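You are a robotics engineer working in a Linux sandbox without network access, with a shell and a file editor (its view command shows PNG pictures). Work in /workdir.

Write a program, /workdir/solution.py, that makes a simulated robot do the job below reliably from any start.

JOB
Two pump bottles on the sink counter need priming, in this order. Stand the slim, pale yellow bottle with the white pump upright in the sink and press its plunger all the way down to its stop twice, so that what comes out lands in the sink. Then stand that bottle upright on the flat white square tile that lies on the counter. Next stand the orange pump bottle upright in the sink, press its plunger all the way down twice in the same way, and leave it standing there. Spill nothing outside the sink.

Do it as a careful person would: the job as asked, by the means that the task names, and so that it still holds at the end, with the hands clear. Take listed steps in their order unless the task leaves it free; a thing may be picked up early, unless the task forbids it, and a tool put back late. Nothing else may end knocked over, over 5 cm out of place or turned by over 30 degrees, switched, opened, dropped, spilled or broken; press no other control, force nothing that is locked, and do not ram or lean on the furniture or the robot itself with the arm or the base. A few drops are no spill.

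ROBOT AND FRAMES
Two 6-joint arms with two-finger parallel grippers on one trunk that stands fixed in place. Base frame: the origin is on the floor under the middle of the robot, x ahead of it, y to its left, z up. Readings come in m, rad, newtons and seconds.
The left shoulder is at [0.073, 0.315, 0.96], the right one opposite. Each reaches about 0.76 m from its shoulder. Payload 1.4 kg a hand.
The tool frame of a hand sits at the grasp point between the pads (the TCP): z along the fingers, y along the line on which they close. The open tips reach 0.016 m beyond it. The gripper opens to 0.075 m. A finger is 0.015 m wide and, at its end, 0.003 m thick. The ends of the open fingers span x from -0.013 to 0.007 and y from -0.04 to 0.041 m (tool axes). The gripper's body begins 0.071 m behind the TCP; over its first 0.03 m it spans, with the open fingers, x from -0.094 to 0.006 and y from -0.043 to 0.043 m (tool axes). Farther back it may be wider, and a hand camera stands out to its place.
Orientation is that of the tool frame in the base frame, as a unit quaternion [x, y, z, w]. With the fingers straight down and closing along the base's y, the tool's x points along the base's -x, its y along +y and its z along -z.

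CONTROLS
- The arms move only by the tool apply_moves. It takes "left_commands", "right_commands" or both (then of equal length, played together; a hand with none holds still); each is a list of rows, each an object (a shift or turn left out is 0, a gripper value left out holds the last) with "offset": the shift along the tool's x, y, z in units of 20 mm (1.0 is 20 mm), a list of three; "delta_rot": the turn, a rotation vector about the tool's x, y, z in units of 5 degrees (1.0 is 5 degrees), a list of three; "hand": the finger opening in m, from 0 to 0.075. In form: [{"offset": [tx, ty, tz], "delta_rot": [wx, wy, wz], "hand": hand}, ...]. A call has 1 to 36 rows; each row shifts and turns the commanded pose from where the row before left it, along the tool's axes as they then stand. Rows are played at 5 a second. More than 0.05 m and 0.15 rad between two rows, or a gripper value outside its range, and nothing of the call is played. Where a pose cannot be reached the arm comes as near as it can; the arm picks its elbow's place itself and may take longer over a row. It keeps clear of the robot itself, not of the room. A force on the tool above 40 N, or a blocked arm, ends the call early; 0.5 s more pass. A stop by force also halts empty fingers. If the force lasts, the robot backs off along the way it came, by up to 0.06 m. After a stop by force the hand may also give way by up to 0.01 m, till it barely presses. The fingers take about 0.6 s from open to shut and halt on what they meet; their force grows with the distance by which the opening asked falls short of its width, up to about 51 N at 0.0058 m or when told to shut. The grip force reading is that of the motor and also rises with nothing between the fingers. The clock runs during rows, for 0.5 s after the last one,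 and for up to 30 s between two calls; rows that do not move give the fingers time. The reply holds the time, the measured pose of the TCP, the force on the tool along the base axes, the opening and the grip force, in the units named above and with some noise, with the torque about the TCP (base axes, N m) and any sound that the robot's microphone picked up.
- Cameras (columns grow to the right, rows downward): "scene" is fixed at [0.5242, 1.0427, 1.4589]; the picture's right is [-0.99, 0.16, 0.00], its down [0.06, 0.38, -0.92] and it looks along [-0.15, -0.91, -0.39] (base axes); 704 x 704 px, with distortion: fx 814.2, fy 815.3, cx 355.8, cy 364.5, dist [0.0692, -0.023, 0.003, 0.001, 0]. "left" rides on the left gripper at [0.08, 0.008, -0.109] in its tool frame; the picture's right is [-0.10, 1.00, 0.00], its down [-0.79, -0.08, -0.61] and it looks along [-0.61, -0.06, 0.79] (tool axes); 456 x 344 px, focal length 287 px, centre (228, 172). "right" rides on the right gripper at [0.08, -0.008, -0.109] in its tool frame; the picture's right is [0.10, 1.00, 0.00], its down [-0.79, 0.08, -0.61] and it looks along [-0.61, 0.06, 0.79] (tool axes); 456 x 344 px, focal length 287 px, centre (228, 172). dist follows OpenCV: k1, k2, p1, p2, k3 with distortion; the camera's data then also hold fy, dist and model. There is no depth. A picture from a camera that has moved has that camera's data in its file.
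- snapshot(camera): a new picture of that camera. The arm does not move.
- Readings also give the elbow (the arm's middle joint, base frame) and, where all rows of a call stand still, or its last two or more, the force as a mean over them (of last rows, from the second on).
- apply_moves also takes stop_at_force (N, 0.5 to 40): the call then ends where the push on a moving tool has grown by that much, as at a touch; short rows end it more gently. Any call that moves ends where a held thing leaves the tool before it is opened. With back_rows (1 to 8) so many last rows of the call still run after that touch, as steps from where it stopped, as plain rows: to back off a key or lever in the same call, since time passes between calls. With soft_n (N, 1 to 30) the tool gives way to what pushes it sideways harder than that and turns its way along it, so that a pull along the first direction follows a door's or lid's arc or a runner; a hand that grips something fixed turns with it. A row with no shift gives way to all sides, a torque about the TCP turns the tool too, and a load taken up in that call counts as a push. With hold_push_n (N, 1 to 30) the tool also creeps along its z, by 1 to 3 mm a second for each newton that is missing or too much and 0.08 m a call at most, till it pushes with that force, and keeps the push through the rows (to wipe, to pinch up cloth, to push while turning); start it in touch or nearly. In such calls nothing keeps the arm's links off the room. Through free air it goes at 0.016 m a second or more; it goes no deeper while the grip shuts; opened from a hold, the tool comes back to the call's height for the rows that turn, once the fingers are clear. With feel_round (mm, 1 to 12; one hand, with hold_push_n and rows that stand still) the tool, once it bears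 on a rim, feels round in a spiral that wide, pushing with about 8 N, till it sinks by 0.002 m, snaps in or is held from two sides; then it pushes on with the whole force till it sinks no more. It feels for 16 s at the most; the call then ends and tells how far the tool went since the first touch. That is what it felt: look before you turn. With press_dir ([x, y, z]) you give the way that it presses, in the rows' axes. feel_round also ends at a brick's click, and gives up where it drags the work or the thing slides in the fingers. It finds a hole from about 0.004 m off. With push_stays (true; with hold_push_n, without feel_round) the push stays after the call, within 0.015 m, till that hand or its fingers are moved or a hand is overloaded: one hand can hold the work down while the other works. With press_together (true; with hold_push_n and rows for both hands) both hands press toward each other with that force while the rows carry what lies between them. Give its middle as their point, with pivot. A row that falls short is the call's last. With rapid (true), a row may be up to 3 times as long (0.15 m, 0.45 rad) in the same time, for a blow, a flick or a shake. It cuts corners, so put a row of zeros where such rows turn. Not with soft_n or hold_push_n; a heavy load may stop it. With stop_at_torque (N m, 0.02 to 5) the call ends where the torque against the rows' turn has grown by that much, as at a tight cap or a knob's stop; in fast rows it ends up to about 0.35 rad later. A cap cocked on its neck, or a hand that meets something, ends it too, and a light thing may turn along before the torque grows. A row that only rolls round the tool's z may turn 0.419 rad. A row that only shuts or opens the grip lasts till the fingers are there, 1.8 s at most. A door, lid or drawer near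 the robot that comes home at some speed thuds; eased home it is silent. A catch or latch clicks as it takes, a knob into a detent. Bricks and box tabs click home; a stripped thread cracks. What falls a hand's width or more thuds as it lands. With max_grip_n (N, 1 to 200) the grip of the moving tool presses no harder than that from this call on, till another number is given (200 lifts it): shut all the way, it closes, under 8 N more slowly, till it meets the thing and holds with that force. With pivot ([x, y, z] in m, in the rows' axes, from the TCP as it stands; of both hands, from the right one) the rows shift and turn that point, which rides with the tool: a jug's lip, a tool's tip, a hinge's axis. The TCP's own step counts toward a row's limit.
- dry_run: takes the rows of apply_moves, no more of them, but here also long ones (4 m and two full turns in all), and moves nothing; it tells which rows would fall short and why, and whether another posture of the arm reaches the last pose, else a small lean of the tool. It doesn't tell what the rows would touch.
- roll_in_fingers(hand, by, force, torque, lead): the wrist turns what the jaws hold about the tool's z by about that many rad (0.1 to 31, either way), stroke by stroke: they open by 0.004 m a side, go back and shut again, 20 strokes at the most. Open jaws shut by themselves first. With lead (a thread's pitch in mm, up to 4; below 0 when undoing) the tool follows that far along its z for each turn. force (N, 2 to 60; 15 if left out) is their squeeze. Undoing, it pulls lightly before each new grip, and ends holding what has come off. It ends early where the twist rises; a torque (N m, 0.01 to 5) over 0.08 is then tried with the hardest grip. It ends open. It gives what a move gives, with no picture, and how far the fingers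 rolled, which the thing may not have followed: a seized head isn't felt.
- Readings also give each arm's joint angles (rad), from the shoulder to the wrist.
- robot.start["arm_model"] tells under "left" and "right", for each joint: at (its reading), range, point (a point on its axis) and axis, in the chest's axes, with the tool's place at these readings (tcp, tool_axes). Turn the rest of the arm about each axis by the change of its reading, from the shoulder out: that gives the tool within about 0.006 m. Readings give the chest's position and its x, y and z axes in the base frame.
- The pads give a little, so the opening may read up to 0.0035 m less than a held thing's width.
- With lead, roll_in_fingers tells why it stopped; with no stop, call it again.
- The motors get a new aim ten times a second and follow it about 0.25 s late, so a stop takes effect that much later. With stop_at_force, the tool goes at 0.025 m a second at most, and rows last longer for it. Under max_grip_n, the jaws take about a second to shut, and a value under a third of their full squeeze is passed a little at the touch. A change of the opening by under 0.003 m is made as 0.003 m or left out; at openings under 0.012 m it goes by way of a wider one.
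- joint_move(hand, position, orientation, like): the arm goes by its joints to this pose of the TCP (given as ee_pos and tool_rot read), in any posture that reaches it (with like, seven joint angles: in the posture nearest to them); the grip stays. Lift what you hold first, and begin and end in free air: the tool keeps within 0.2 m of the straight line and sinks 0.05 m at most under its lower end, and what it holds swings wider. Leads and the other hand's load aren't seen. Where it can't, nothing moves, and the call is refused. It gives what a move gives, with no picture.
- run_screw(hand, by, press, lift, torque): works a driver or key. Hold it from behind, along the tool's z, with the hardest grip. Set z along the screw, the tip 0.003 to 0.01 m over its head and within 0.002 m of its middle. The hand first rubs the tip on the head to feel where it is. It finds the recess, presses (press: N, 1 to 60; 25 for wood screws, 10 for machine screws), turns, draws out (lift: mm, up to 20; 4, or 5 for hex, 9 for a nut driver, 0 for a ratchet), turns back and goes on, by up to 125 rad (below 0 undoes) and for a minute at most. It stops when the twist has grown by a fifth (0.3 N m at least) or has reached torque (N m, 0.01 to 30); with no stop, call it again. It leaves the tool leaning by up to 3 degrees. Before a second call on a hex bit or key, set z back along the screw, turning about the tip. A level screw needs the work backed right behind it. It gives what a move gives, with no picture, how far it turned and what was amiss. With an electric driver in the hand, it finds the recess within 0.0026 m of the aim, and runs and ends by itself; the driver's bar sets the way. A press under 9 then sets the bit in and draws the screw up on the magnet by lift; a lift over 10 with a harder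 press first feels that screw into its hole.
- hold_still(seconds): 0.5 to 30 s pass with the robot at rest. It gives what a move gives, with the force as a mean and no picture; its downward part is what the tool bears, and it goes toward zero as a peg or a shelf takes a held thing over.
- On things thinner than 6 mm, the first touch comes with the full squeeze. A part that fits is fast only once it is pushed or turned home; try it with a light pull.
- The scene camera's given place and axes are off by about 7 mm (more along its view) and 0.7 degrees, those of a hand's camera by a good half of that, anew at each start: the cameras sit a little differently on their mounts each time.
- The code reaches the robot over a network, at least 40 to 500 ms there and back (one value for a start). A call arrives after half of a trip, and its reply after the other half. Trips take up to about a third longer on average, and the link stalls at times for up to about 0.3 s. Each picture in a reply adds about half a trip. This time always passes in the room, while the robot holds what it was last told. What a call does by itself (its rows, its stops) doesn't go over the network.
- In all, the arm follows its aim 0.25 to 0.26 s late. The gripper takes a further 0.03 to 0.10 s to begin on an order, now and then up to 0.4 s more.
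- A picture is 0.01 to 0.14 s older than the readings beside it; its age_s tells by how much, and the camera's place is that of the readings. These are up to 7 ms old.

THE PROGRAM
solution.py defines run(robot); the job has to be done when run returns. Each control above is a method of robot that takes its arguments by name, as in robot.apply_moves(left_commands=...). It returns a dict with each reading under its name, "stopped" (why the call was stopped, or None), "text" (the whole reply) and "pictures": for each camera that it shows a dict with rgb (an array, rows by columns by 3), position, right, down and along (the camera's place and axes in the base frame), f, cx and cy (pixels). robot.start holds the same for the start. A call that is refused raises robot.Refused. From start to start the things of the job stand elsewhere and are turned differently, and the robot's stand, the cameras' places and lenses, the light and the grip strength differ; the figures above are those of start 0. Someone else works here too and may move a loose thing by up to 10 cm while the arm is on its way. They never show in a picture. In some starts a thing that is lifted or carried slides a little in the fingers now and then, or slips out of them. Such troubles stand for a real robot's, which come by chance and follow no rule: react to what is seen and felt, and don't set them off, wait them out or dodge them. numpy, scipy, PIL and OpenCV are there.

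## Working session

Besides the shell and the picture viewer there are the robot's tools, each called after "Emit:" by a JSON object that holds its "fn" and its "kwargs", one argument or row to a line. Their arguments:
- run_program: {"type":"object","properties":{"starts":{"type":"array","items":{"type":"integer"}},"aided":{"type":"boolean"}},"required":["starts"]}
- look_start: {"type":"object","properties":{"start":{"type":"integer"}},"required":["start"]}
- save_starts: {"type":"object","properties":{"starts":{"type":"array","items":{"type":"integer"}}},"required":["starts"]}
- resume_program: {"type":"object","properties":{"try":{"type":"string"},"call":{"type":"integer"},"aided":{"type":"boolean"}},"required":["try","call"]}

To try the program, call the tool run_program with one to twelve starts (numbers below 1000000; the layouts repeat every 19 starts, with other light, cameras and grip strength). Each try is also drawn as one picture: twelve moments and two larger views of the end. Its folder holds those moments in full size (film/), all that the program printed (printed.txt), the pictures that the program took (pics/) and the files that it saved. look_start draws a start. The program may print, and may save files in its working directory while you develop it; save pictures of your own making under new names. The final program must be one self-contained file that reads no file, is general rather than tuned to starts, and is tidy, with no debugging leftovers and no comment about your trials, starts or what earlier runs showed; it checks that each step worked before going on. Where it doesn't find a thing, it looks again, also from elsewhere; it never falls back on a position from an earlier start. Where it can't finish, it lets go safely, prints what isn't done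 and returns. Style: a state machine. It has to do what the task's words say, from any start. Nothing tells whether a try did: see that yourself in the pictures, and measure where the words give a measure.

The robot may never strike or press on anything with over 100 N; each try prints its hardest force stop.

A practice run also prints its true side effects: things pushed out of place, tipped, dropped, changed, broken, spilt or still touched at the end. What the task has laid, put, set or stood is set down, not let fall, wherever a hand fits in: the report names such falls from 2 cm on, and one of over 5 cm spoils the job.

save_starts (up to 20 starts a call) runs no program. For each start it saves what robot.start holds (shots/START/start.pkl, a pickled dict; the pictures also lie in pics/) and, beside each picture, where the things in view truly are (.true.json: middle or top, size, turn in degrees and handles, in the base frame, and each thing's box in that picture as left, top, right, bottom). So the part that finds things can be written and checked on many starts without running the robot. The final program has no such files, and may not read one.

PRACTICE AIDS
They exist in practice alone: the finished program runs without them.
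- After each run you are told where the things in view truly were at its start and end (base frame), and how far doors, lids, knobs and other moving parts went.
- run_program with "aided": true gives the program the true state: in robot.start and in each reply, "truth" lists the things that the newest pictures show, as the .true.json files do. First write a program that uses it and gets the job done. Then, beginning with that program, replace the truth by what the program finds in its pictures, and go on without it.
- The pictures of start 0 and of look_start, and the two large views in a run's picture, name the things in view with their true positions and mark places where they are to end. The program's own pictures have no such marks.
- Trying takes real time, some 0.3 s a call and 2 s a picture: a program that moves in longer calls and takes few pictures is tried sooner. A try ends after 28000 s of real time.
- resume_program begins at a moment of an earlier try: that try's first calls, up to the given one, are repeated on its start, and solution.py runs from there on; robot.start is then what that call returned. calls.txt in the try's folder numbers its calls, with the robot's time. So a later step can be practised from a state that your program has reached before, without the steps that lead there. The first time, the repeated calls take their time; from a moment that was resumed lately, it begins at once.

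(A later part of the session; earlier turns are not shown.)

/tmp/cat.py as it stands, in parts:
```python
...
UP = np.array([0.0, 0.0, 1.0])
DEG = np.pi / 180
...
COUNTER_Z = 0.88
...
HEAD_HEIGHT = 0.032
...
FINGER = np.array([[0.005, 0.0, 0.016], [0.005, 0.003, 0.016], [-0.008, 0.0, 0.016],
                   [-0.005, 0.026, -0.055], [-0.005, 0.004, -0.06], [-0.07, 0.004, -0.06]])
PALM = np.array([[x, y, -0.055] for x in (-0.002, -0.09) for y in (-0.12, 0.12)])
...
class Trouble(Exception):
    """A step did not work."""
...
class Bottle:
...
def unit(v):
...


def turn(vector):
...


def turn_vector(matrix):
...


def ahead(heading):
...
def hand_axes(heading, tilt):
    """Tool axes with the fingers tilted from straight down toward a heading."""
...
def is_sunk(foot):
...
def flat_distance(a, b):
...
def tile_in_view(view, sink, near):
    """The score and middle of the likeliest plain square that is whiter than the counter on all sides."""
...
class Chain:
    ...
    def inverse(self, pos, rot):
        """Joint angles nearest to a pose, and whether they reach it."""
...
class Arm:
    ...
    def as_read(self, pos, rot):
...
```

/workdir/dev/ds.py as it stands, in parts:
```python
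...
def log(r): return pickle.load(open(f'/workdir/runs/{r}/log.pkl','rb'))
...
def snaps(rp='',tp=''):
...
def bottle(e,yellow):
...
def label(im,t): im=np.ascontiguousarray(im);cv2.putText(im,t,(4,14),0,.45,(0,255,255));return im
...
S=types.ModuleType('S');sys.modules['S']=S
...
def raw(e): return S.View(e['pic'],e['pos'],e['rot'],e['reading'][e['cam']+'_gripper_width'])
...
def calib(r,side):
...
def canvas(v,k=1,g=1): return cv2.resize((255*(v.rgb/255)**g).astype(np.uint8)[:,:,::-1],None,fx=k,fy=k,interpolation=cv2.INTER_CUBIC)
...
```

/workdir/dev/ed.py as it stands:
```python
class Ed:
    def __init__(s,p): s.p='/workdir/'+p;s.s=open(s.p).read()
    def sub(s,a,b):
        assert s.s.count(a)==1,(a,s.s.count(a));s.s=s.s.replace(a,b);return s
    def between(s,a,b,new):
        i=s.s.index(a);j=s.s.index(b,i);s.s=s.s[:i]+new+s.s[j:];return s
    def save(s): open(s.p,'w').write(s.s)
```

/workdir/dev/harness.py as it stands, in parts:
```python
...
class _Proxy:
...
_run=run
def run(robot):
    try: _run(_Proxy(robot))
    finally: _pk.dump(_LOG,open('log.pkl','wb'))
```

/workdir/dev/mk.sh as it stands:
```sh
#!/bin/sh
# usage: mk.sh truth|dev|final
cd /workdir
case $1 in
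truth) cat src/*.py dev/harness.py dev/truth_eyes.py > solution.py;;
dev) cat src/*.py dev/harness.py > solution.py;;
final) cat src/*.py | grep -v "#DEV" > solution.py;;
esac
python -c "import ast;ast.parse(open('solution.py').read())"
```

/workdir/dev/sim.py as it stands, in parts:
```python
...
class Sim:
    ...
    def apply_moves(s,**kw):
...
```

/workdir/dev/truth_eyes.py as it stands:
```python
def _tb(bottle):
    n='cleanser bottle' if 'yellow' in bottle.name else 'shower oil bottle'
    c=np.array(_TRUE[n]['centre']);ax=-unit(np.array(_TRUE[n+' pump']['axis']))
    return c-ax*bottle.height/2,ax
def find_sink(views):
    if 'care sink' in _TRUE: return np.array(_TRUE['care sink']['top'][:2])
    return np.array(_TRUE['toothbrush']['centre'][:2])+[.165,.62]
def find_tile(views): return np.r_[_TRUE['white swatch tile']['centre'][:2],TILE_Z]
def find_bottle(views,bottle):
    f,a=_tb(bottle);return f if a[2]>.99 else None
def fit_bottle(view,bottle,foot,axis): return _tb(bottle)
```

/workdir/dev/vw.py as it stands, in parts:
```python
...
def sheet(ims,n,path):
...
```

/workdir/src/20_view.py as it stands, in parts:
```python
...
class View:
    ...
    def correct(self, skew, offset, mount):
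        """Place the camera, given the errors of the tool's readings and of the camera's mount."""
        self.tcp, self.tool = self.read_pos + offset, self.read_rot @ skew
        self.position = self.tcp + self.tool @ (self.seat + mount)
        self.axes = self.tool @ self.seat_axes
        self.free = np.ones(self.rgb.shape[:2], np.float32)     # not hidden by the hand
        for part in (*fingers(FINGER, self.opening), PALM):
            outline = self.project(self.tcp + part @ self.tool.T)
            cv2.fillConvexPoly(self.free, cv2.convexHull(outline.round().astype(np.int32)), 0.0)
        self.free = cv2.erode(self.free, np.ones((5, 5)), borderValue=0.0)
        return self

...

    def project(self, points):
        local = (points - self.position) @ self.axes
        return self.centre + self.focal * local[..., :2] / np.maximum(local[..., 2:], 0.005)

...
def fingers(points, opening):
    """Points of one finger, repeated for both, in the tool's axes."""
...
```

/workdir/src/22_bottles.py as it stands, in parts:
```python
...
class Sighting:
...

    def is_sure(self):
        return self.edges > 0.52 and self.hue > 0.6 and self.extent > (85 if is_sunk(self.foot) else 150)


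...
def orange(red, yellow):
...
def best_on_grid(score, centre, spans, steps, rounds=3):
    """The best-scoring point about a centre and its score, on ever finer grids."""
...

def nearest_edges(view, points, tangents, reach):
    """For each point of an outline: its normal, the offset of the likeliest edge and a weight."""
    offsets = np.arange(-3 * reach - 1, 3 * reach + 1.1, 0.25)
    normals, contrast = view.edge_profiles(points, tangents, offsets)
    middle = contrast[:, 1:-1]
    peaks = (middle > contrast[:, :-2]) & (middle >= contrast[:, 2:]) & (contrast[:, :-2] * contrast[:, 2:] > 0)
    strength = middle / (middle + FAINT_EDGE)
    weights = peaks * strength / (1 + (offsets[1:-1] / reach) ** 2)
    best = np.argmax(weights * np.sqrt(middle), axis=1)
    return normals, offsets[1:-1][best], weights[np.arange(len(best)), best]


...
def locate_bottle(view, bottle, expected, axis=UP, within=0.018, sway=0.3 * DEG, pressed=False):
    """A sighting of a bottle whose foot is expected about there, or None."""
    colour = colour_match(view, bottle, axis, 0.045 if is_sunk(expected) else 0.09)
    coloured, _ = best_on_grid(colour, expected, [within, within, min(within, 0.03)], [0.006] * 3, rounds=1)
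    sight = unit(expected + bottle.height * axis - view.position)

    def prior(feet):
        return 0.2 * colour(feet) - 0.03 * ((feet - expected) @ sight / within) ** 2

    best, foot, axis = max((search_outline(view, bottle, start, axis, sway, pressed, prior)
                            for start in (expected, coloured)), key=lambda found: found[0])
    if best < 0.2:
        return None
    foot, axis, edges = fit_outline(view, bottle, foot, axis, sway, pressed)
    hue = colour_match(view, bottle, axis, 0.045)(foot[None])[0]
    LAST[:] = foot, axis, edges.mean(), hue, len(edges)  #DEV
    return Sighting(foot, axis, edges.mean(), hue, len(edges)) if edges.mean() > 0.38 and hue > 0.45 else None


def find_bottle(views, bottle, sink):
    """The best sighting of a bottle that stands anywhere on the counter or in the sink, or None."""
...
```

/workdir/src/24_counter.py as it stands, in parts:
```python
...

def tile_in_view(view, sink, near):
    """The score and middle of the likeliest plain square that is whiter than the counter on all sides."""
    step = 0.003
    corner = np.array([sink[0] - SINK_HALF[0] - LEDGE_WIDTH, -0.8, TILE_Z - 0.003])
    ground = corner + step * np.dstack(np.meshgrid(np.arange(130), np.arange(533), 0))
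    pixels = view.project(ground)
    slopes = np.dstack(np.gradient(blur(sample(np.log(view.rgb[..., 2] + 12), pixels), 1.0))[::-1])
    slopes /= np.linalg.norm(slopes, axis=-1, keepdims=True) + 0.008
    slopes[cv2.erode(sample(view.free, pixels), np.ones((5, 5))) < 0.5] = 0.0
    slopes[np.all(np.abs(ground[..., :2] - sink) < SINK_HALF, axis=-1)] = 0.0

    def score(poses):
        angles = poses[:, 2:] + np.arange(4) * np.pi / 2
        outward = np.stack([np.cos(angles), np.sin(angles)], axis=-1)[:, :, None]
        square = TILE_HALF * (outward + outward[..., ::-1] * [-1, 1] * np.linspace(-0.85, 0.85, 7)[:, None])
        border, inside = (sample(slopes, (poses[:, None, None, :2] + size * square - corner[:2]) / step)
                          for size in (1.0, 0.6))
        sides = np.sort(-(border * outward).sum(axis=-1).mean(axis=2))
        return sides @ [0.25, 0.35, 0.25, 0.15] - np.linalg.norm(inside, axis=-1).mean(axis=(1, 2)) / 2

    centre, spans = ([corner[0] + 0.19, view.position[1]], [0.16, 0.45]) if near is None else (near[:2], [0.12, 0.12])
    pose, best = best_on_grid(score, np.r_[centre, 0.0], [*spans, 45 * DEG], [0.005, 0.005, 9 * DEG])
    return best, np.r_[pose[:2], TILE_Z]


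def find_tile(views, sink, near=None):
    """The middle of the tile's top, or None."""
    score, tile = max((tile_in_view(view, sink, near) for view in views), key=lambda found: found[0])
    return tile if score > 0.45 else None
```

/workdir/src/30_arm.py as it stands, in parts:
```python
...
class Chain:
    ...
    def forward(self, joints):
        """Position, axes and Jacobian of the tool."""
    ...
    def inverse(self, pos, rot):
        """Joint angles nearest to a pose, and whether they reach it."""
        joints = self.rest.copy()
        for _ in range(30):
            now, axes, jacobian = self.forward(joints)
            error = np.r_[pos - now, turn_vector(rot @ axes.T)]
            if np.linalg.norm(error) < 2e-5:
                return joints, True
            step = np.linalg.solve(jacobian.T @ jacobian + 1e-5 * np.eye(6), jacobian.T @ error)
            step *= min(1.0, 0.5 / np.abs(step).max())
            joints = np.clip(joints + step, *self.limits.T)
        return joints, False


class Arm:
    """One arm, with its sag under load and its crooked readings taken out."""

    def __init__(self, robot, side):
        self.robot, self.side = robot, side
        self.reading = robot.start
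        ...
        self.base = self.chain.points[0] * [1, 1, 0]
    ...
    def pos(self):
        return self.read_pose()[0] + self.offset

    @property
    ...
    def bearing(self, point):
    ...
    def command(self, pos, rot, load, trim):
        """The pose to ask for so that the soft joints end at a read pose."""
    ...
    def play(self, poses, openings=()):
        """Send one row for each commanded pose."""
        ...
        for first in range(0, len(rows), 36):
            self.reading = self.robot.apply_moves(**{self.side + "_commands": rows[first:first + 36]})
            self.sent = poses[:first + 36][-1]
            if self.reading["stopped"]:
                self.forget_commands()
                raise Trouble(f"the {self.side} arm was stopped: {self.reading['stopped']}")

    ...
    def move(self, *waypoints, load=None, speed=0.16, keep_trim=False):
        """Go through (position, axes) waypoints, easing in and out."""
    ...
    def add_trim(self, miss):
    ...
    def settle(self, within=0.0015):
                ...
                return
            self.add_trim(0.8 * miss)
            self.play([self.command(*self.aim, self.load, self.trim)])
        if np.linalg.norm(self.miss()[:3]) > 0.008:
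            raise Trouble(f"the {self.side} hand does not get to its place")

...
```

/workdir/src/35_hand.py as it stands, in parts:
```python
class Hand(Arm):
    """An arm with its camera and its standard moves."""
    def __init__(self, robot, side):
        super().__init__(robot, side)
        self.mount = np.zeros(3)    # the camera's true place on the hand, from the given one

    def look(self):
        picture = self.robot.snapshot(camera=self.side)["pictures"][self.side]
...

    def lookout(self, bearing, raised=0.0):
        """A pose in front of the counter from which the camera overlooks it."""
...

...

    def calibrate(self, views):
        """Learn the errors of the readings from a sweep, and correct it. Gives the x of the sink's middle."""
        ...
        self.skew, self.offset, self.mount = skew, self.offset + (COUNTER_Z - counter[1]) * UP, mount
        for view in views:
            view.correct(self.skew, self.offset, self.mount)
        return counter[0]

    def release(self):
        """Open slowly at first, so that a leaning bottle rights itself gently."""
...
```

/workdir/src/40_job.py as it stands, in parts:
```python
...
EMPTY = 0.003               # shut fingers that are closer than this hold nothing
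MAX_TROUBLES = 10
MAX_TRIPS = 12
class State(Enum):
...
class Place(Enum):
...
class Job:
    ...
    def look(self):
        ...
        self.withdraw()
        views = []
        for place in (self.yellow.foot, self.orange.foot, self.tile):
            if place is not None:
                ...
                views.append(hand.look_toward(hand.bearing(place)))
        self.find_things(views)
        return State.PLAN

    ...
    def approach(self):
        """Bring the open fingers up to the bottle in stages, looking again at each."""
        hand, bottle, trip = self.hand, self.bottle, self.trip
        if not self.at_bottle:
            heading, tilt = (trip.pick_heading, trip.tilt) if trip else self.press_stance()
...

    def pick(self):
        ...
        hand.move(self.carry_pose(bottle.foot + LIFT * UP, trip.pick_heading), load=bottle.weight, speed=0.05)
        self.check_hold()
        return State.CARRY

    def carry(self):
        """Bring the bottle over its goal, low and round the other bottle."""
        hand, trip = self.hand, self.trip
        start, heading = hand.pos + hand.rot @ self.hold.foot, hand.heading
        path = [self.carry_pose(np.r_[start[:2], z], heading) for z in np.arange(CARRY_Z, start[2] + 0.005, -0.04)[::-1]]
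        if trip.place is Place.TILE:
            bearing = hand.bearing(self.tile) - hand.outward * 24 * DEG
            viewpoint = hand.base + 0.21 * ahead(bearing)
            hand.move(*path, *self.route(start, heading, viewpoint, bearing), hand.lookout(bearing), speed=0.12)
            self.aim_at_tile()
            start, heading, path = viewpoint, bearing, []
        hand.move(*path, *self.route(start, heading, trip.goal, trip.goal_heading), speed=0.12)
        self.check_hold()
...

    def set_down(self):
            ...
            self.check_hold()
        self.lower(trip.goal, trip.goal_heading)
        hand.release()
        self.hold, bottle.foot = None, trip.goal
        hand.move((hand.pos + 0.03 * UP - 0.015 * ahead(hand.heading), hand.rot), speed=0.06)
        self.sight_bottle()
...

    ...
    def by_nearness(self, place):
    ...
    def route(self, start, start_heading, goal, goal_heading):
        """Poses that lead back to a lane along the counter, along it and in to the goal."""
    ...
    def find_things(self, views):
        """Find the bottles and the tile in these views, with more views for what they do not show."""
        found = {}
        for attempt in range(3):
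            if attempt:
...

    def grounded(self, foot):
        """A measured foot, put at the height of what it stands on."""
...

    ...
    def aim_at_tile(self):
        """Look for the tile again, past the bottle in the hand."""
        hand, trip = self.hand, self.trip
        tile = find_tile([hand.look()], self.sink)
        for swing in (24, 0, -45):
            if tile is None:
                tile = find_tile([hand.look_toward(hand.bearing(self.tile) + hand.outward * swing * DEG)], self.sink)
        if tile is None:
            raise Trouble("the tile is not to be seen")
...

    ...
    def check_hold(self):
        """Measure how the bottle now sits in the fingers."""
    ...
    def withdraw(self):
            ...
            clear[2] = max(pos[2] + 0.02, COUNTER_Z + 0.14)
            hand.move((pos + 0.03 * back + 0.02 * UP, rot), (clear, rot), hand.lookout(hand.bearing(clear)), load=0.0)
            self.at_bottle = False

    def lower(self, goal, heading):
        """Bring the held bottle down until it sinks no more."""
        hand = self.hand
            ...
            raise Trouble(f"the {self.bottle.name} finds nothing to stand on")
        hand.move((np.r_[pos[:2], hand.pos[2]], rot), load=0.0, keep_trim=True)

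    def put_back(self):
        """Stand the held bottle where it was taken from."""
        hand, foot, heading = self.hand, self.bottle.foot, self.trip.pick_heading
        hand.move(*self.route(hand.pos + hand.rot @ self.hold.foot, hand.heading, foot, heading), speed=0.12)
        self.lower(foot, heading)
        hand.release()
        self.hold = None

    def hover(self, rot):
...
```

```bash
cd /workdir && cat > dev/st.py <<'E'
from ds import *
L=log(sys.argv[1]);lo,hi=int(sys.argv[2]),int(sys.argv[3])
f=lambda v,k=1000,d=1:'['+' '.join(f'{x*k:6.{d}f}' for x in v)+']'
for i,e in enumerate(L):
    if lo<=i<=hi and 'side' in e:
        s=e['side'];r=e['r']
        if s+'_ee_pos' not in r: print(i,r['t'] if 't' in r else '',e['tag'],list(r));continue
        print(i,r['t'],e['tag'][-18:].ljust(18),len(list(e['kw'].values())[0]),'aim',f(e['aim'][0]),'sent-aim',f(e['sent'][0]-e['aim'][0]),'read-sent',f(r[s+'_ee_pos']-e['sent'][0]),'q',r[s+'_joint angles'],r[s+'_wrist_force'])
E
python dev/st.py 010_start53 100 116; python dev/tb.py 010 'sight_bottle|check_hold' 14
```

```text
100  approach/sight_bottle/look ['stopped', 'text', 'taken', 'truth', 'pictures']
101 135.8 approach/move      4 aim [ 488.3  135.5  950.7] sent-aim [ -57.6  -43.0   41.3] read-sent [  55.6   45.1  -34.6] q [0.836, 0.742, 0.0, 1.129, 0.37, 1.763, 0.209] [-10.3, -9.5, -3.0]
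102  approach/sight_bottle/look ['stopped', 'text', 'taken', 'truth', 'pictures']
103 137.9 pick/move          6 aim [ 530.5  158.7  917.6] sent-aim [ -42.2  -23.2   33.1] read-sent [  40.3   25.5  -28.4] q [0.808, 1.019, 0.0, 0.764, 0.459, 1.742, 0.192] [-9.9, -8.5, -0.2]
104 138.7 pick/settle        1 aim [ 530.5  158.7  917.6] sent-aim [  -0.0   -0.0   -0.0] read-sent [   0.3    0.9    3.0] q [0.801, 1.033, 0.0, 0.738, 0.482, 1.728, 0.188] [-11.7, -11.8, -0.6]
105 139.5 pick/settle        1 aim [ 530.5  158.7  917.6] sent-aim [   1.5   -1.9   -3.8] read-sent [  -2.0    1.6   -1.2] q [0.801, 1.042, 0.0, 0.744, 0.48, 1.73, 0.185] [-3.1, -3.0, -0.6]
106 140.3 pick/settle        1 aim [ 530.5  158.7  917.6] sent-aim [   1.3   -2.6   -6.1] read-sent [  -1.6    2.4    5.7] q [0.801, 1.038, 0.0, 0.737, 0.489, 1.73, 0.185] [-3.8, -4.8, -2.0]
107  pick/sight_bottle/look ['stopped', 'text', 'taken', 'truth', 'pictures']
108 141.4 pick/move          1 aim [ 533.7  159.1  918.8] sent-aim [  -1.5   -2.8   -3.4] read-sent [   2.2    3.8    9.3] q [0.798, 1.052, 0.0, 0.688, 0.508, 1.728, 0.182] [-8.1, -6.5, -1.8]
109 142.2 pick/settle        1 aim [ 533.7  159.1  918.8] sent-aim [   1.6   -2.5   -2.2] read-sent [  -3.0    1.7   -5.5] q [0.798, 1.063, 0.0, 0.71, 0.497, 1.731, 0.183] [2.3, 3.4, 0.8]
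110 143.0 pick/settle        1 aim [ 533.7  159.1  918.8] sent-aim [   1.1   -3.3   -7.0] read-sent [   0.0    3.8   15.1] q [0.798, 1.054, 0.0, 0.675, 0.518, 1.73, 0.183] [-11.1, -10.8, -2.9]
111 143.8 pick/settle        1 aim [ 533.7  159.1  918.8] sent-aim [   2.1   -2.7   -0.8] read-sent [  -2.6    2.4   -3.9] q [0.798, 1.063, 0.0, 0.7, 0.503, 1.731, 0.183] [7.9, 8.5, 1.3]
112 144.6 pick/settle        1 aim [ 533.7  159.1  918.8] sent-aim [   1.3   -3.1   -7.3] read-sent [  -1.2    1.8    4.9] q [0.796, 1.059, 0.0, 0.7, 0.506, 1.73, 0.183] [-6.2, -5.2, -0.9]
113  pick/sight_bottle/look ['stopped', 'text', 'taken', 'truth', 'pictures']
114 147.1 pick/grip          5 aim [ 533.7  159.1  918.8] sent-aim [   1.6   -2.9   -3.6] read-sent [  -0.9    1.6    1.3] q [0.796, 1.061, 0.0, 0.696, 0.506, 1.735, 0.185] [0.7, 1.3, 1.1]
115 148.7 pick/move          5 aim [ 529.1  155.9  953.6] sent-aim [   6.2    0.3  -38.4] read-sent [  -5.4   -1.1   24.1] q [0.799, 1.0, 0.0, 0.733, 0.51, 1.735, 0.183] [-1.8, -2.3, -3.2]
116  pick/check_hold/look ['stopped', 'text', 'taken', 'truth', 'pictures']
010_55:73 l /hover/sight_bottle/look L  0 e0.64 h0.40 n101 top[  3.3  -2.0   0.6] ax[  0.0   0.6]
010_55:53 l /hover/sight_bottle/look L  0 e0.65 h0.46 n101 top[  3.4  -0.3  -1.0] ax[ -0.0   0.5]
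010_55:93 l /hover/sight_bottle/look L  0 e0.67 h0.52 n101 top[  3.4   0.2   0.1] ax[  0.0   0.6]
010_24:69 l /hover/sight_bottle/look L  0 e0.66 h0.55 n102 top[  2.2   5.8   0.1] ax[ -0.0   0.6]
010_19:144 r pick/check_hold/look     L  2 e0.52 h1.00 n125 top[  5.5   3.7   1.4] ax[  2.6  -1.5]
010_55:137 r carry/check_hold/look    L  2 e0.55 h0.92 n140 top[  5.0  -8.2  -5.2] ax[  4.7   0.3]
010_24:107 r pick/sight_bottle/look   L  0 e0.66 h0.65 n104 top[  1.6  -4.7   1.5] ax[  0.0  -0.4]
010_53:102 r proach/sight_bottle/look L  0 e0.61 h0.78 n122 top[  0.7  18.7   1.4] ax[  0.2  -2.4]
010_53:107 r pick/sight_bottle/look   L  0 e0.66 h0.69 n118 top[  4.2  17.4   1.7] ax[  0.3  -2.3]
010_53:52 l /hover/sight_bottle/look L  0 e0.63 h0.87 n105 top[ -0.5  -4.1  -1.0] ax[  0.1   0.7]
010_53:116 r pick/check_hold/look     L  2 e0.64 h0.76 n125 top[  2.7  18.3   1.1] ax[  1.9  -1.9]
010_53:70 l /hover/sight_bottle/look L  0 e0.64 h0.74 n103 top[ -0.5  -3.2   0.7] ax[  0.1   0.6]
010_19:47 l /hover/sight_bottle/look L  0 e0.64 h0.98 n108 top[  3.1   1.7  -1.9] ax[  0.0   0.1]
010_55:185 r /hover/sight_bottle/look L  0 e0.75 h0.71 n102 top[ -2.0   7.0   0.2] ax[ -0.1  -0.0]
87 top [  1.6   1.7   0.4] [  2.2   6.5   3.1] ax [  0.1   0.1  -0.0] [  0.9   0.7   0.0]
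```

View /workdir/v/a.png

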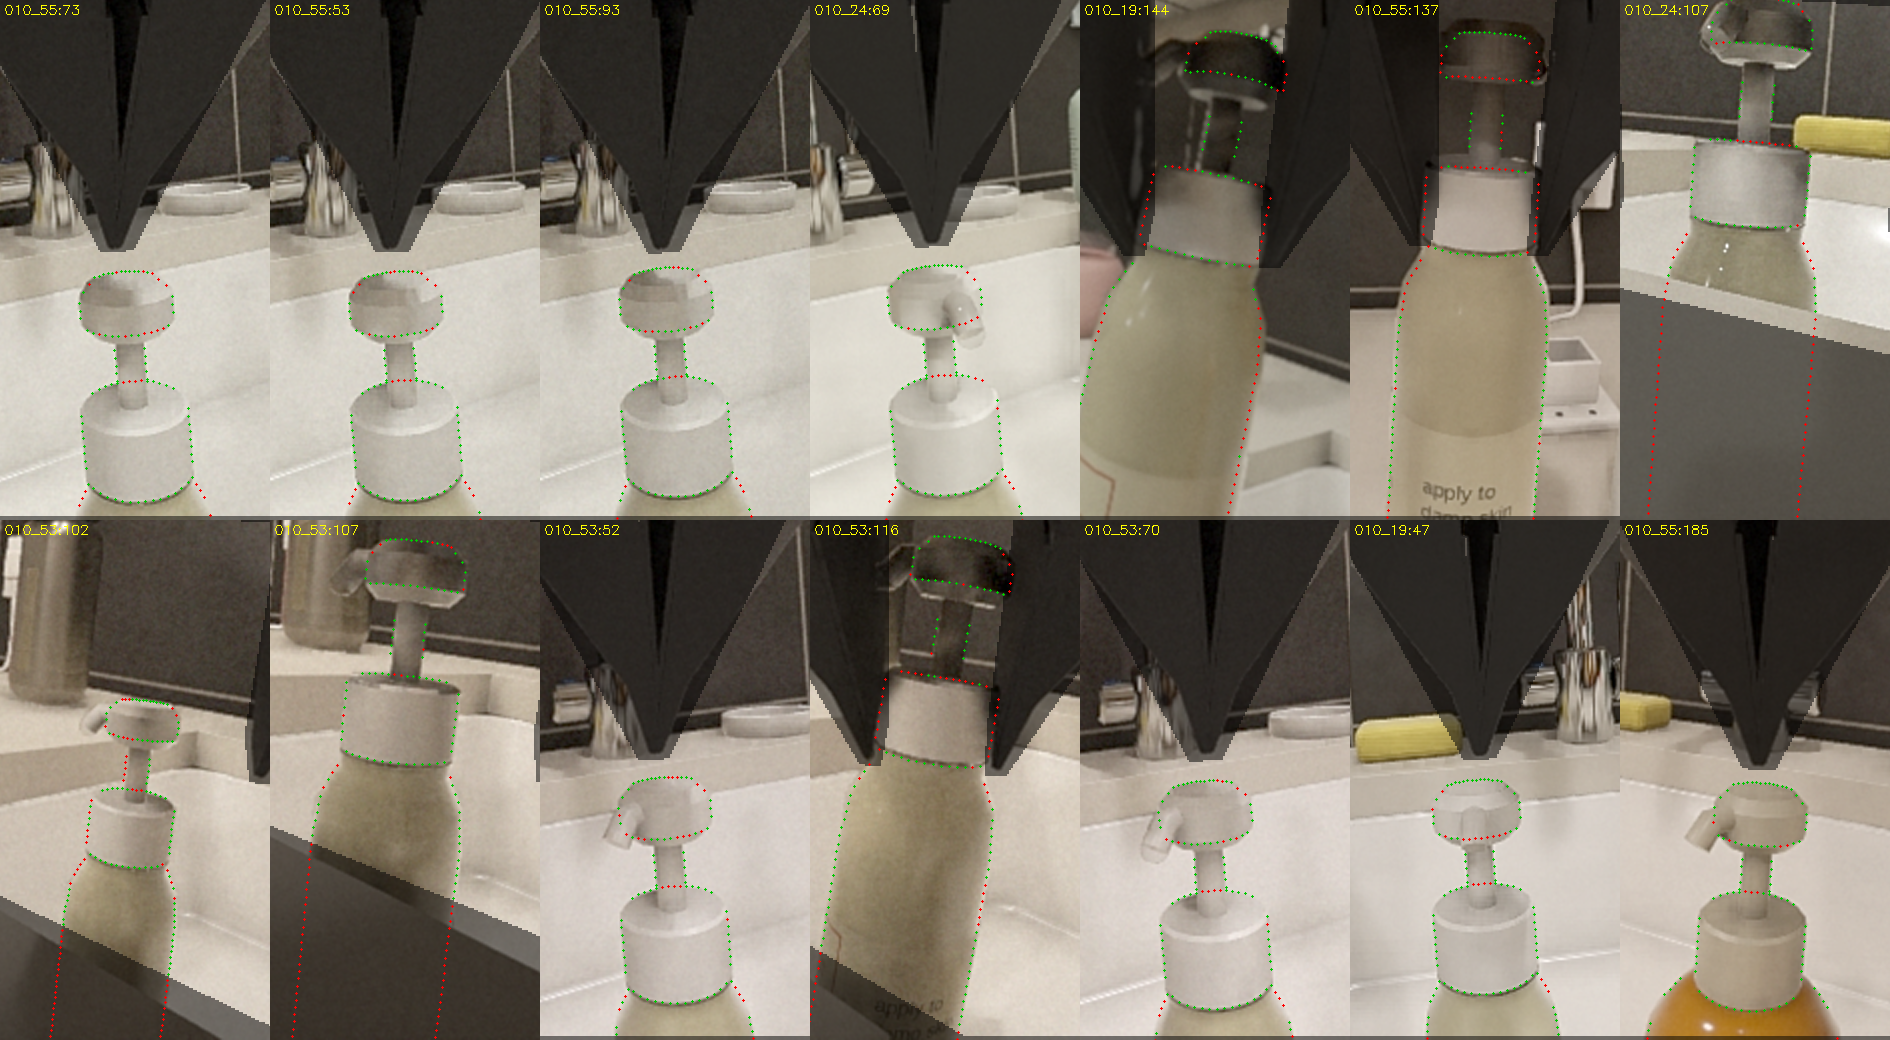

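```bash
cd /workdir && python - <<'E'
import sys;sys.path.insert(0,'dev')
from ed import Ed
Ed('src/30_arm.py').between('        joints = self.rest.copy()\n        for _ in range(30)','\n\nclass Arm','''        joints, weights = self.rest.copy(), np.array([1.0, 1.0, 1.0, 0.3, 0.3, 0.3])
        for _ in range(30):
            now, axes, jacobian = self.forward(joints)
            error = weights * np.r_[pos - now, turn_vector(rot @ axes.T)]
            slopes = weights * jacobian.T
            for _ in range(2):
                step = np.linalg.solve(slopes @ slopes.T + 1e-5 * np.eye(6), slopes @ error)
                slopes[np.clip(joints + step, *self.limits.T) == joints] = 0.0
            if np.abs(step).max() < 1e-4:
                break
            joints = np.clip(joints + step * min(1.0, 0.5 / np.abs(step).max()), *self.limits.T)
        return joints, np.linalg.norm(error) < 2e-4
''').sub('''            self.reading = self.robot.apply_moves(**{self.side + "_commands": rows[first:first + 36]})
''','''            try:
                self.reading = self.robot.apply_moves(**{self.side + "_commands": rows[first:first + 36]})
            except self.robot.Refused as refusal:
                raise Trouble(f"a move of the {self.side} arm was refused: {refusal}") from refusal
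''').sub('''            self.add_trim(0.8 * miss)
            self.play([self.command(*self.aim, self.load, self.trim)])
''','''            before = self.trim
            self.add_trim(0.7 * miss)
            self.play([self.command(*self.aim, self.load, trim) for trim in np.linspace(before, self.trim, 4)[1:]])
''').save()
Ed('src/35_hand.py').sub('''from the given one
''','''from the given one
        self.lookout_offset = self.offset
''').between('    def lookout(self','    def calibrate','''    def lookout(self, bearing, swing=0.0):
        """A pose in front of the counter from which the camera overlooks it."""
        return self.base + 0.2 * ahead(bearing) + (COUNTER_Z + 0.22) * UP, hand_axes(bearing + swing, 30 * DEG)

    def park(self, bearing=0.0, swing=0.0):
        self.offset = self.lookout_offset
        self.move(*[self.lookout(angle, swing) for angle in np.linspace(self.bearing(self.pos), bearing, 4)])

    def look_toward(self, heading, swing=0.0):
        """A view from the lookout; a swing moves the camera aside."""
        self.park(heading - swing, swing)
        return self.look()

    def sweep(self, attempt):
        """Views of the counter from the outside inward, from other places at each attempt."""
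        swing = (0, 25, -25)[attempt % 3] * DEG
        return [self.look_toward(self.outward * angle * DEG + swing / 3, swing) for angle in (32, 11, -10, -31)]

''').sub('''        for view in views:
            view.correct(self.skew''','''        self.lookout_offset = self.offset
        for view in views:
            view.correct(self.skew''').save()
Ed('src/20_view.py').sub('''    def project(self, points):''','''    def past(self, outlines):
        """This view without the parts that things with these outlines hide."""
        view = copy(self)
        view.free = self.free.copy()
        for points in outlines:
            cv2.fillConvexPoly(view.free, cv2.convexHull(self.project(points).round().astype(np.int32)), 0.0)
        return view

    def project(self, points):''').between('        for part in (*fingers(FINGER','        return self\n','''        hand = [self.tcp + part @ self.tool.T for part in (*fingers(FINGER, self.opening), PALM)]
        self.free = cv2.erode(self.past(hand).free, np.ones((5, 5)), borderValue=0.0)
''').save()
Ed('src/22_bottles.py').sub('''    def is_sure(self):''','''    def is_likely(self):
        return self.edges > 0.38 and self.hue > 0.45 or self.edges > 0.58 and self.extent > 70

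    def is_sure(self):''').sub('''    return Sighting(foot, axis, edges.mean(), hue, len(edges)) if edges.mean() > 0.38 and hue > 0.45 else None
''','''    seen = Sighting(foot, axis, edges.mean(), hue, len(edges))
    return seen if seen.is_likely() else None
''').sub('''def nearest_edges(''','''def hull(bottle, foot, axis=UP):
    """Points that enclose a bottle."""
    side = unit(np.cross(axis, [0.0, 1.0, 0.0]))
    ring = np.array([turn(angle * axis) @ side for angle in np.arange(12) * 30 * DEG]) * (bottle.radius + 0.003)
    return np.vstack([foot + ring, foot + ring + (bottle.height + HEAD_HEIGHT) * axis])


def nearest_edges(''').save()
E
cat > dev/tt2.py <<'E'
from ds import *
Y=S.Bottle('y',.0185,.173,1.7,S.pale_yellow);O=S.Bottle('o',.026,.178,3.3,S.orange);ims=[]
for e in snaps(sys.argv[1],sys.argv[2]):
    v=view(e);v=raw(e).correct(*calib(e['run'],e['cam']));t=np.array(e['truth']['white swatch tile']['centre']);f,_=bottle(e,True)
    H=[]
    for b in (Y,O):
        s=S.find_bottle([v],b,e['sink'])
        if s and not S.is_sunk(s.foot): H.append(S.hull(b,s.foot,s.axis))
    if e['hold']: H.append(S.hull(Y,v.tcp+v.tool@e['hold'][0],v.tool@e['hold'][1]))
    s,p=S.tile_in_view(v,e['sink'],None);w=v.past(H);s2,p2=S.tile_in_view(w,e['sink'],None)
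    print(e['id'],e['tag'][:22],'on' if np.hypot(*(f-t)[:2])<.05 else '--',len(H),f'{s:.2f}',((p-t)[:2]*1000).round(),f'{s2:.2f}',((p2-t)[:2]*1000).round())
    im=canvas(v);im[w.free<.5]//=2;ims.append((s2,label(im[::-1,::-1],e['id']+f' {s2:.2f}')))
sheet([x[1] for x in sorted(ims,key=lambda x:x[0])[:12]],4,'v/a.png')
E
python dev/tt2.py 010 'right (look/look|carry/aim)'
```

```text
010_19:101 look/look_toward/look -- 1 0.66 [0. 7.] 0.66 [0. 7.]
010_19:103 look/look_toward/look -- 0 0.70 [4. 4.] 0.70 [4. 4.]
010_19:130 look/look_toward/look -- 1 0.66 [0. 7.] 0.66 [0. 7.]
010_19:132 look/look_toward/look -- 0 0.69 [4. 3.] 0.69 [4. 3.]
010_19:146 carry/aim_at_tile/look -- 1 0.63 [0. 6.] 0.63 [0. 6.]
010_19:159 look/look_toward/look on 1 0.28 [2. 3.] 0.41 [4. 4.]
010_19:161 look/look_toward/look on 2 0.24 [-1.  8.] 0.39 [0. 7.]
010_19:163 look/look_toward/look on 1 0.30 [2. 5.] 0.41 [4. 4.]
010_24:93 look/look_toward/look -- 1 0.31 [-11.   5.] 0.31 [-11.   5.]
010_24:95 look/look_toward/look -- 1 0.72 [-3.  2.] 0.72 [-3.  2.]
010_24:116 carry/aim_at_tile/look -- 1 0.76 [-6.  4.] 0.76 [-6.  4.]
010_24:129 look/look_toward/look on 1 0.39 [-4.  5.] 0.56 [-2.  3.]
010_24:131 look/look_toward/look on 1 0.23 [-19. 281.] 0.19 [-20. 281.]
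010_24:133 look/look_toward/look on 2 0.38 [-4.  2.] 0.56 [-3.  2.]
010_53:94 look/look_toward/look -- 1 0.53 [-2. 16.] 0.53 [-2. 16.]
010_53:96 look/look_toward/look -- 1 0.74 [ 2. -0.] 0.74 [ 2. -0.]
010_53:118 carry/aim_at_tile/look -- 1 0.58 [ 0. 11.] 0.58 [ 0. 11.]
010_53:131 look/look_toward/look on 2 0.36 [ 64. 151.] 0.57 [2. 5.]
010_53:133 look/look_toward/look on 2 0.36 [ 62. 159.] 0.44 [-2. 14.]
010_53:135 look/look_toward/look on 2 0.37 [ 63. 146.] 0.56 [1. 2.]
010_55:79 look/look_toward/look -- 1 0.50 [-6. 12.] 0.50 [-6. 12.]
010_55:81 look/look_toward/look -- 1 0.75 [-7. -6.] 0.75 [-7. -6.]
010_55:117 look/look_toward/look -- 1 0.51 [-7. 12.] 0.51 [-7. 12.]
010_55:119 look/look_toward/look -- 1 0.77 [-7. -7.] 0.77 [-7. -7.]
010_55:135 carry/aim_at_tile/look -- 1 0.79 [-4.  7.] 0.79 [-4.  7.]
010_55:147 look/look_toward/look on 2 0.48 [-8. -3.] 0.62 [-5. -2.]
010_55:149 look/look_toward/look on 2 0.23 [-21. 245.] 0.33 [-5. 13.]
010_55:151 look/look_toward/look on 2 0.49 [-7. -6.] 0.63 [-5. -5.]
010_55:223 look/look_toward/look on 1 0.49 [-9. -6.] 0.63 [-5. -6.]
010_55:225 look/look_toward/look on 1 0.25 [-10.  12.] 0.35 [-7. 12.]
010_55:227 look/look_toward/look on 1 0.47 [-8. -6.] 0.63 [-5. -5.]
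```

View /workdir/v/a.png

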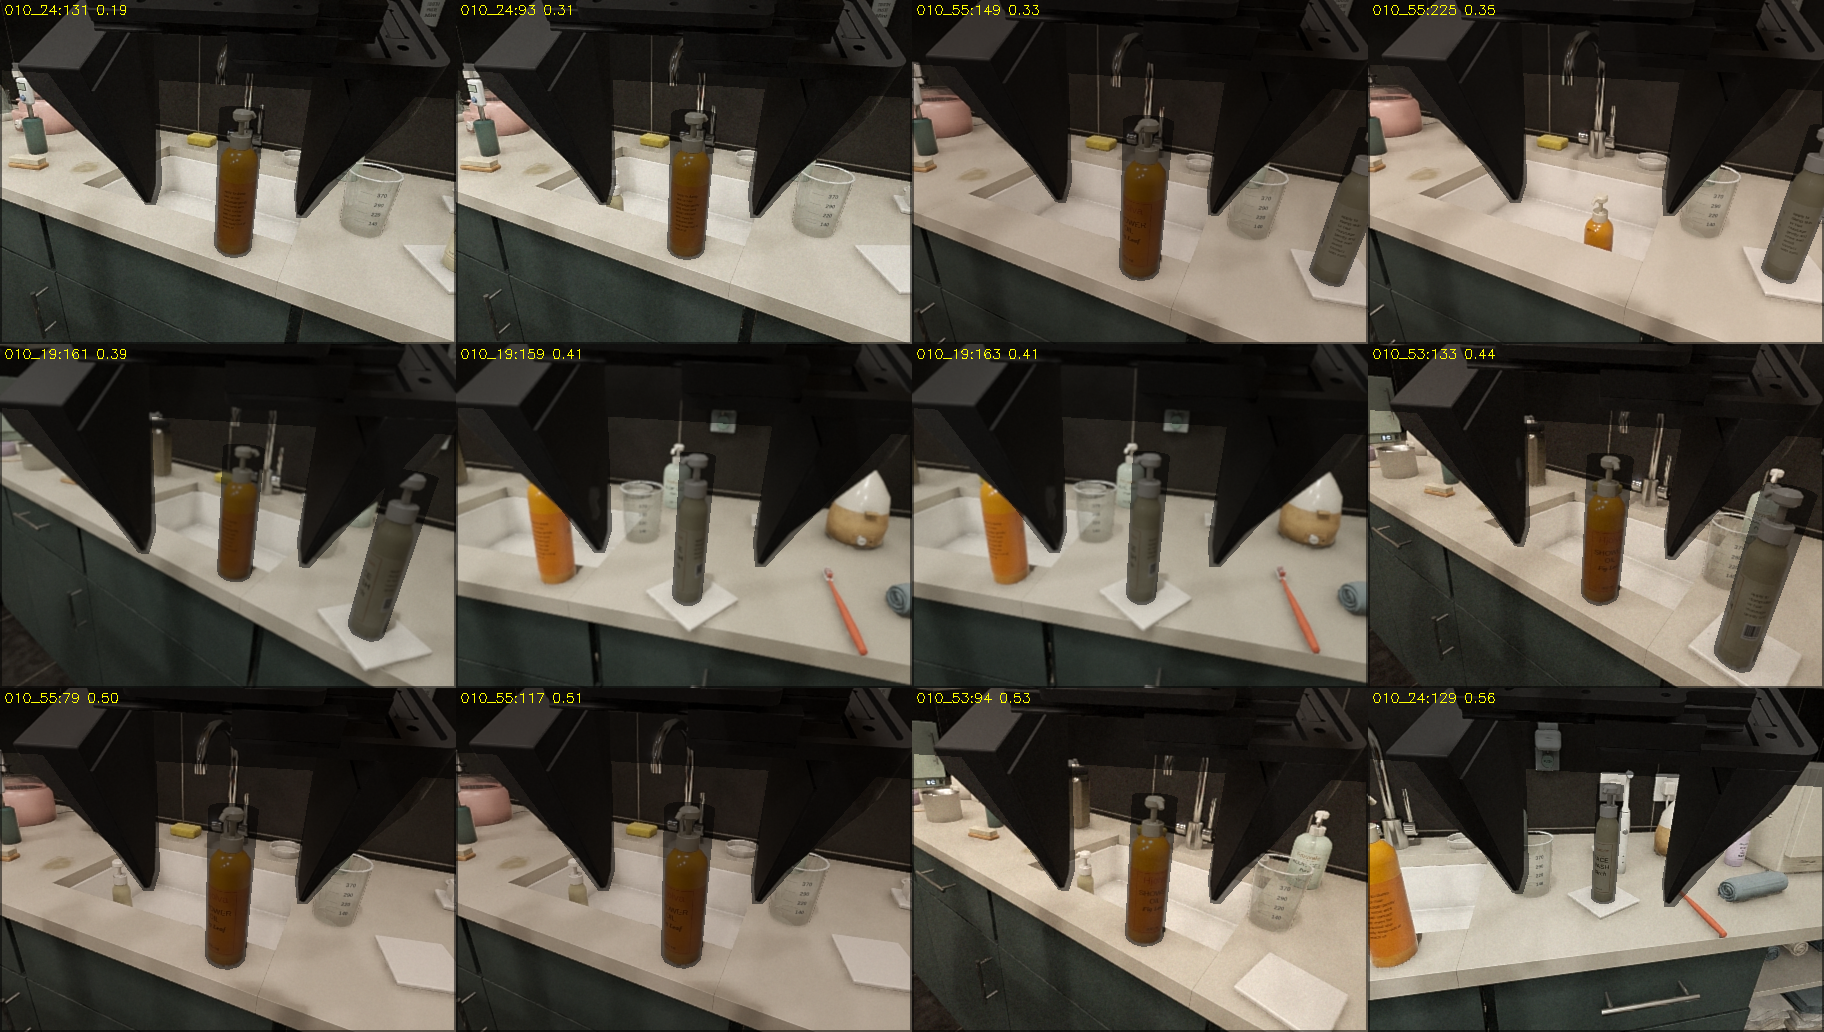

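```bash
cd /workdir && python - <<'E'
import sys;sys.path.insert(0,'dev')
from ed import Ed
Ed('src/24_counter.py').sub('def tile_in_view(view, sink, near):','def tile_in_view(view, sink):').between('    centre, spans = (','    return best, np.r_','''    middle = np.array([corner[0] + 0.19, view.position[1], 0.0])
    pose, best = best_on_grid(score, middle, [0.16, 0.45, 45 * DEG], [0.005, 0.005, 9 * DEG])
''').between('def find_tile(','    return tile if score','''def find_tile(views, sink, last):
    """The middle of the tile's top, or None. Where it was last seen, fainter signs of it will do."""
    def merit(found):
        return found[0] + 0.15 * (last is not None and flat_distance(found[1], last) < 0.03)

    best = max((tile_in_view(view, sink) for view in views), key=merit)
''').sub('return tile if score > 0.45 else None','return best[1] if merit(best) > 0.45 else None').save()
Ed('src/40_job.py').between('        views = []\n        for place in','        self.find_things(views)','''        views, places = [], []
        for place in (self.yellow.foot, self.orange.foot, self.tile):
            if place is not None and all(flat_distance(place, other) > 0.04 for other in places):
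                hand = self.by_nearness(place)[0]
                views.append(hand.look_toward(hand.bearing(place)))
                places.append(place)
''').between('        found = {}\n','    def grounded','''        feet, tile = {}, None
        for attempt in range(3):
            if attempt:
                views = self.left.sweep(attempt) + self.right.sweep(attempt)
            for bottle in {self.yellow, self.orange} - set(feet):
                seen = find_bottle(views, bottle, self.sink)
                if seen:
                    feet[bottle] = seen.foot
            if tile is None:
                hulls = [hull(bottle, foot) for bottle, foot in feet.items() if not is_sunk(foot)]
                tile = find_tile([view.past(hulls) for view in views], self.sink, self.tile)
            if len(feet) == 2 and tile is not None:
                break
        self.tile = tile
        for bottle in (self.yellow, self.orange):
            bottle.foot = self.grounded(feet[bottle]) if bottle in feet else None

''').sub('find_tile([hand.look()], self.sink)','find_tile([hand.look()], self.sink, self.tile)').sub('''                tile = find_tile([hand.look_toward(hand.bearing(self.tile) + hand.outward * swing * DEG)], self.sink)
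''','''                view = hand.look_toward(hand.bearing(self.tile) + hand.outward * swing * DEG)
                tile = find_tile([view], self.sink, self.tile)
''').between('''            bearing = hand.bearing(self.tile) - hand''','''        hand.move(*path, *self.route(start, heading, trip.goal''','''            bearing = hand.bearing(self.tile) - hand.outward * 24 * DEG
            hand.retire(*path, *self.route(start, heading, hand.lookout(bearing)[0], bearing))
            self.aim_at_tile()
            start, heading, path = hand.pos, hand.heading, []
''').sub('''            hand.move((pos + 0.03 * back + 0.02 * UP, rot), (clear, rot), hand.lookout(hand.bearing(clear)), load=0.0)
''','''            hand.retire((pos + 0.03 * back + 0.02 * UP, rot), (clear, rot), load=0.0)
''').sub('''        self.check_hold()
        return State.CARRY

    def carry''','''        self.check_hold()
        if np.linalg.norm(self.hold.foot + bottle.grip_height * self.hold.axis) > MAX_SLIDE:
            self.stand(bottle.foot, trip.pick_heading)
            raise Trouble(f"the {bottle.name} slid in the fingers")
        return State.CARRY

    def carry''').sub('''        self.lower(trip.goal, trip.goal_heading)
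        hand.release()
        self.hold, bottle.foot = None, trip.goal
''','''        self.stand(trip.goal, trip.goal_heading)
''').sub('''        hand, bottle, trip = self.hand, self.bottle, self.trip
        if trip.place is Place.SINK:''','''        hand, trip = self.hand, self.trip
        if trip.place is Place.SINK:''').sub('''    def lower(self, goal, heading):
        """Bring the held bottle down until it sinks no more."""''','''    def stand(self, goal, heading):
        """Bring the held bottle down until it sinks no more, and let go."""''').sub('''load=0.0, keep_trim=True)

    def put_back''','''load=0.0, keep_trim=True)
        hand.release()
        self.hold, self.bottle.foot = None, goal

    def put_back''').sub('''        self.lower(foot, heading)
        hand.release()
        self.hold = None
''','''        self.stand(foot, heading)
''').sub('MAX_TROUBLES = 10','MAX_SLIDE = 0.016           # of the collar from between the pads\nMAX_TROUBLES = 10').save()
Ed('src/35_hand.py').sub('''        self.offset = self.lookout_offset
        self.move(*[self.lookout''','''        self.move(*[self.lookout''').sub('''    def park(''','''    def retire(self, *waypoints, load=None):
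        """Come back to the lookout through these waypoints."""
        self.move(*waypoints, self.lookout(self.bearing(waypoints[-1][0])), load=load, speed=0.13)
        self.offset = self.lookout_offset

    def park(''').save()
Ed('src/22_bottles.py').between('def hull(','def nearest_edges','''def hull(bottle, foot):
    """Points that enclose a standing bottle."""
    ring = foot + np.array([ahead(angle) for angle in np.arange(12) * 30 * DEG]) * (bottle.radius + 0.003)
    return np.vstack([ring, ring + (bottle.height + HEAD_HEIGHT) * UP])


''').save()
Ed('src/20_view.py').sub('''        for points in outlines:
            cv2.fill''','''        for points in outlines:
            if np.min((points - self.position) @ self.axes[:, 2]) > 0.0:
                cv2.fill''').save()
Ed('dev/harness.py').sub('''    try: _run(_Proxy(robot))
''','''    try: _run(_Proxy(robot))
    except Exception as x:
        import traceback;print('CRASH',repr(x)[:300],[(f.name,f.lineno) for f in traceback.extract_tb(x.__traceback__)][-5:])
''').save()
E
sed -i 's/^\(.*\)print(f"{force:.1f}N {travel.*#DEV$/\1print(f"{force:.0f}:{travel * 1000:.0f}", end=" ")  #DEV/' src/40_job.py
cat dev/sim.py; python - <<'E'
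import sys,time;sys.path.insert(0,'/workdir/dev')
from ds import *
class R: start=pickle.load(open('shots/0/start.pkl','rb'))
for side in('left','right'):
    h=S.Hand(R,side)
    for sk in (-6,0,6):
        h.skew=S.turn([0,sk*S.DEG,0]);o=[]
        for sw in (0,25,-25):
            for a in (32,-31):
                p,r=h.lookout(h.outward*a*S.DEG+(sw/3-sw)*S.DEG,sw*S.DEG);t=time.time();q,ok=h.chain.inverse(*h.as_read(p,r));t=time.time()-t
                P,Rr,_=h.chain.forward(q);o.append(f"{int(ok)} {np.linalg.norm(P-p)*1000:.0f}/{np.linalg.norm(S.turn_vector(Rr.T@h.as_read(p,r)[1]))*57.3:.0f} {t*1000:.0f}ms")
        print(side,sk,o)
E
```

```text
# kinematic stand-in: catches coding errors and shows the planned paths
import sys,pickle,numpy as np,copy,time,os
sys.path[:0]=['/workdir','/workdir/dev'];import solution as S
from fake import layout
from scipy.spatial.transform import Rotation as Rot
class Sim:
    Refused=KeyError
    def __init__(s,n):
        s.start=pickle.load(open(f'/workdir/shots/{n}/start.pkl','rb'));s.T=layout(n);s.t=0;s.calls=0;s.pics=0
        for b in('cleanser bottle','shower oil bottle'): s.T.setdefault(b+' pump',{'name':b+' pump','axis':[0,0,-1.],'now':0})
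        s.p={h:np.array(s.start[h+'_ee_pos']) for h in('left','right')};s.R={h:Rot.from_quat(s.start[h+'_tool_rot']).as_matrix() for h in s.p};s.w={h:.075 for h in s.p};s.held={}
        s.start['truth']=list(s.T.values());s.read={};s.trace=[]
    def snapshot(s,camera): s.pics+=1;return {'pictures':{camera:s.start['pictures'][camera]}}
    def apply_moves(s,**kw):
        f=sys._getframe(1)
        while not isinstance(f.f_locals.get('self'),S.Arm): f=f.f_back
        arm=f.f_locals['self'];h=arm.side;rows=kw[h+'_commands'];s.t+=.2*len(rows)+.7;s.calls+=1
        for r in rows:
            assert np.linalg.norm(r['offset'])*.02<=.05 and np.linalg.norm(r['delta_rot'])*5*S.DEG<=.15,r
            s.w[h]=r.get('hand',s.w[h]);s.p[h]=s.p[h]+s.R[h]@np.array(r['offset'])*.02;s.R[h]=s.R[h]@S.turn(np.array(r['delta_rot'])*5*S.DEG)
            if not arm.chain.inverse(s.p[h],s.R[h])[1] and abs(arm.load)<.1 and not arm.trim.any(): print('unreached',h,s.p[h].round(3))
            s.trace.append((h,s.p[h],s.R[h]))
        p,R=arm.aim;p=p.copy()
        if s.w[h]>.03: s.held.pop(h,None)
        for b in('cleanser bottle','shower oil bottle'):
            c=np.array(s.T[b]['centre']);ax=-np.array(s.T[b+' pump']['axis']);H=s.T[b]['size'][2]
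            if s.w[h]<.02 and h not in s.held and np.linalg.norm(c+ax*H/2-p)<.015: s.held[h]=(b,R.T@(c-p),R.T@ax)
        if h in s.held:
            b,c,ax=s.held[h]
            if arm.load<0: p[2]=s.read[h+'_ee_pos'][2]
            s.T[b]=dict(s.T[b],centre=p+R@c);s.T[b+' pump']=dict(s.T[b+' pump'],axis=-R@ax)
        elif arm.load<0: p[2]=s.top-min(.013,-arm.load*.0008)+arm.load*.00045
        else: s.top=p[2]-.007
        s.read.update({h+'_ee_pos':p,h+'_tool_rot':Rot.from_matrix(R).as_quat(),h+'_gripper_width':max(.027,s.w[h]) if h in s.held else s.w[h],'stopped':None,'truth':list(s.T.values()),h+'_wrist_force':[0,0,-arm.load]})
        return dict(s.read)
os.chdir('/tmp');S._pk=type('x',(),{'dump':staticmethod(lambda *a:0)})
import cv2;from vw import sheet
ims=[]
for n in map(int,sys.argv[1:] or range(19)):
    r=Sim(n);T=copy.deepcopy(r.T);t0=time.time();S.run(r);print(n,'t',round(r.t),'calls',r.calls,'pics',r.pics,'cpu',round(time.time()-t0))
    im=np.full((330,480,3),255,np.uint8);px=lambda p:(int(240-p[1]*400),int(360-p[0]*400))
    k=np.array(T['care sink']['top'][:2]);cv2.rectangle(im,px(k-S.SINK_HALF),px(k+S.SINK_HALF),(0,0,0));cv2.line(im,px([k[0]-.245,-1]),px([k[0]-.245,1]),(0,0,0))
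    for t in T.values():
        if 'foot_top_z' in t and t['foot_top_z'][0]>.87: cv2.circle(im,px(t['centre']),int(t['size'][0]*200),(0,140,255) if 'oil b' in t['name'] else (0,160,0),1)
    for h,p,R in r.trace:
        cv2.line(im,px(p),px(p-R[:,2]*.1),(255,220,220) if h=='left' else (220,220,255))
    for h,p,R in r.trace: cv2.circle(im,px(p),1,(255,0,0) if h=='left' else (0,0,255),-1)
    cv2.circle(im,px(T['shower oil bottle']['centre']),10,(0,140,255),2);cv2.putText(im,str(n),(5,20),0,.7,(0,0,0));ims.append(im)
sheet(ims,4,'/workdir/v/a.png')
left -6 ['1 0/0 1ms', '1 0/0 1ms', '0 2/0 1ms', '0 2/0 1ms', '0 2/0 1ms', '0 2/0 1ms']
left 0 ['1 0/0 1ms', '1 0/0 1ms', '1 0/0 1ms', '1 0/0 1ms', '1 0/0 1ms', '1 0/0 1ms']
left 6 ['1 0/0 1ms', '1 0/0 1ms', '1 0/0 1ms', '1 0/0 1ms', '1 0/0 1ms', '1 0/0 1ms']
right -6 ['1 0/0 1ms', '1 0/0 1ms', '0 2/0 1ms', '0 2/0 1ms', '0 2/0 1ms', '0 2/0 1ms']
right 0 ['1 0/0 1ms', '1 0/0 1ms', '1 0/0 1ms', '1 0/0 1ms', '1 0/0 1ms', '1 0/0 1ms']
right 6 ['1 0/0 1ms', '1 0/0 1ms', '1 0/0 1ms', '1 0/0 1ms', '1 0/0 1ms', '1 0/0 1ms']
```

```bash
cd /workdir && python - <<'E'
import sys;sys.path.insert(0,'dev')
from ed import Ed
Ed('src/40_job.py').sub('''        self.tile = tile
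        for bottle in''','''        if tile is not None:
            self.tile = tile
        for bottle in''').save()
E
dev/mk.sh dev
```

```text
(no output)
```

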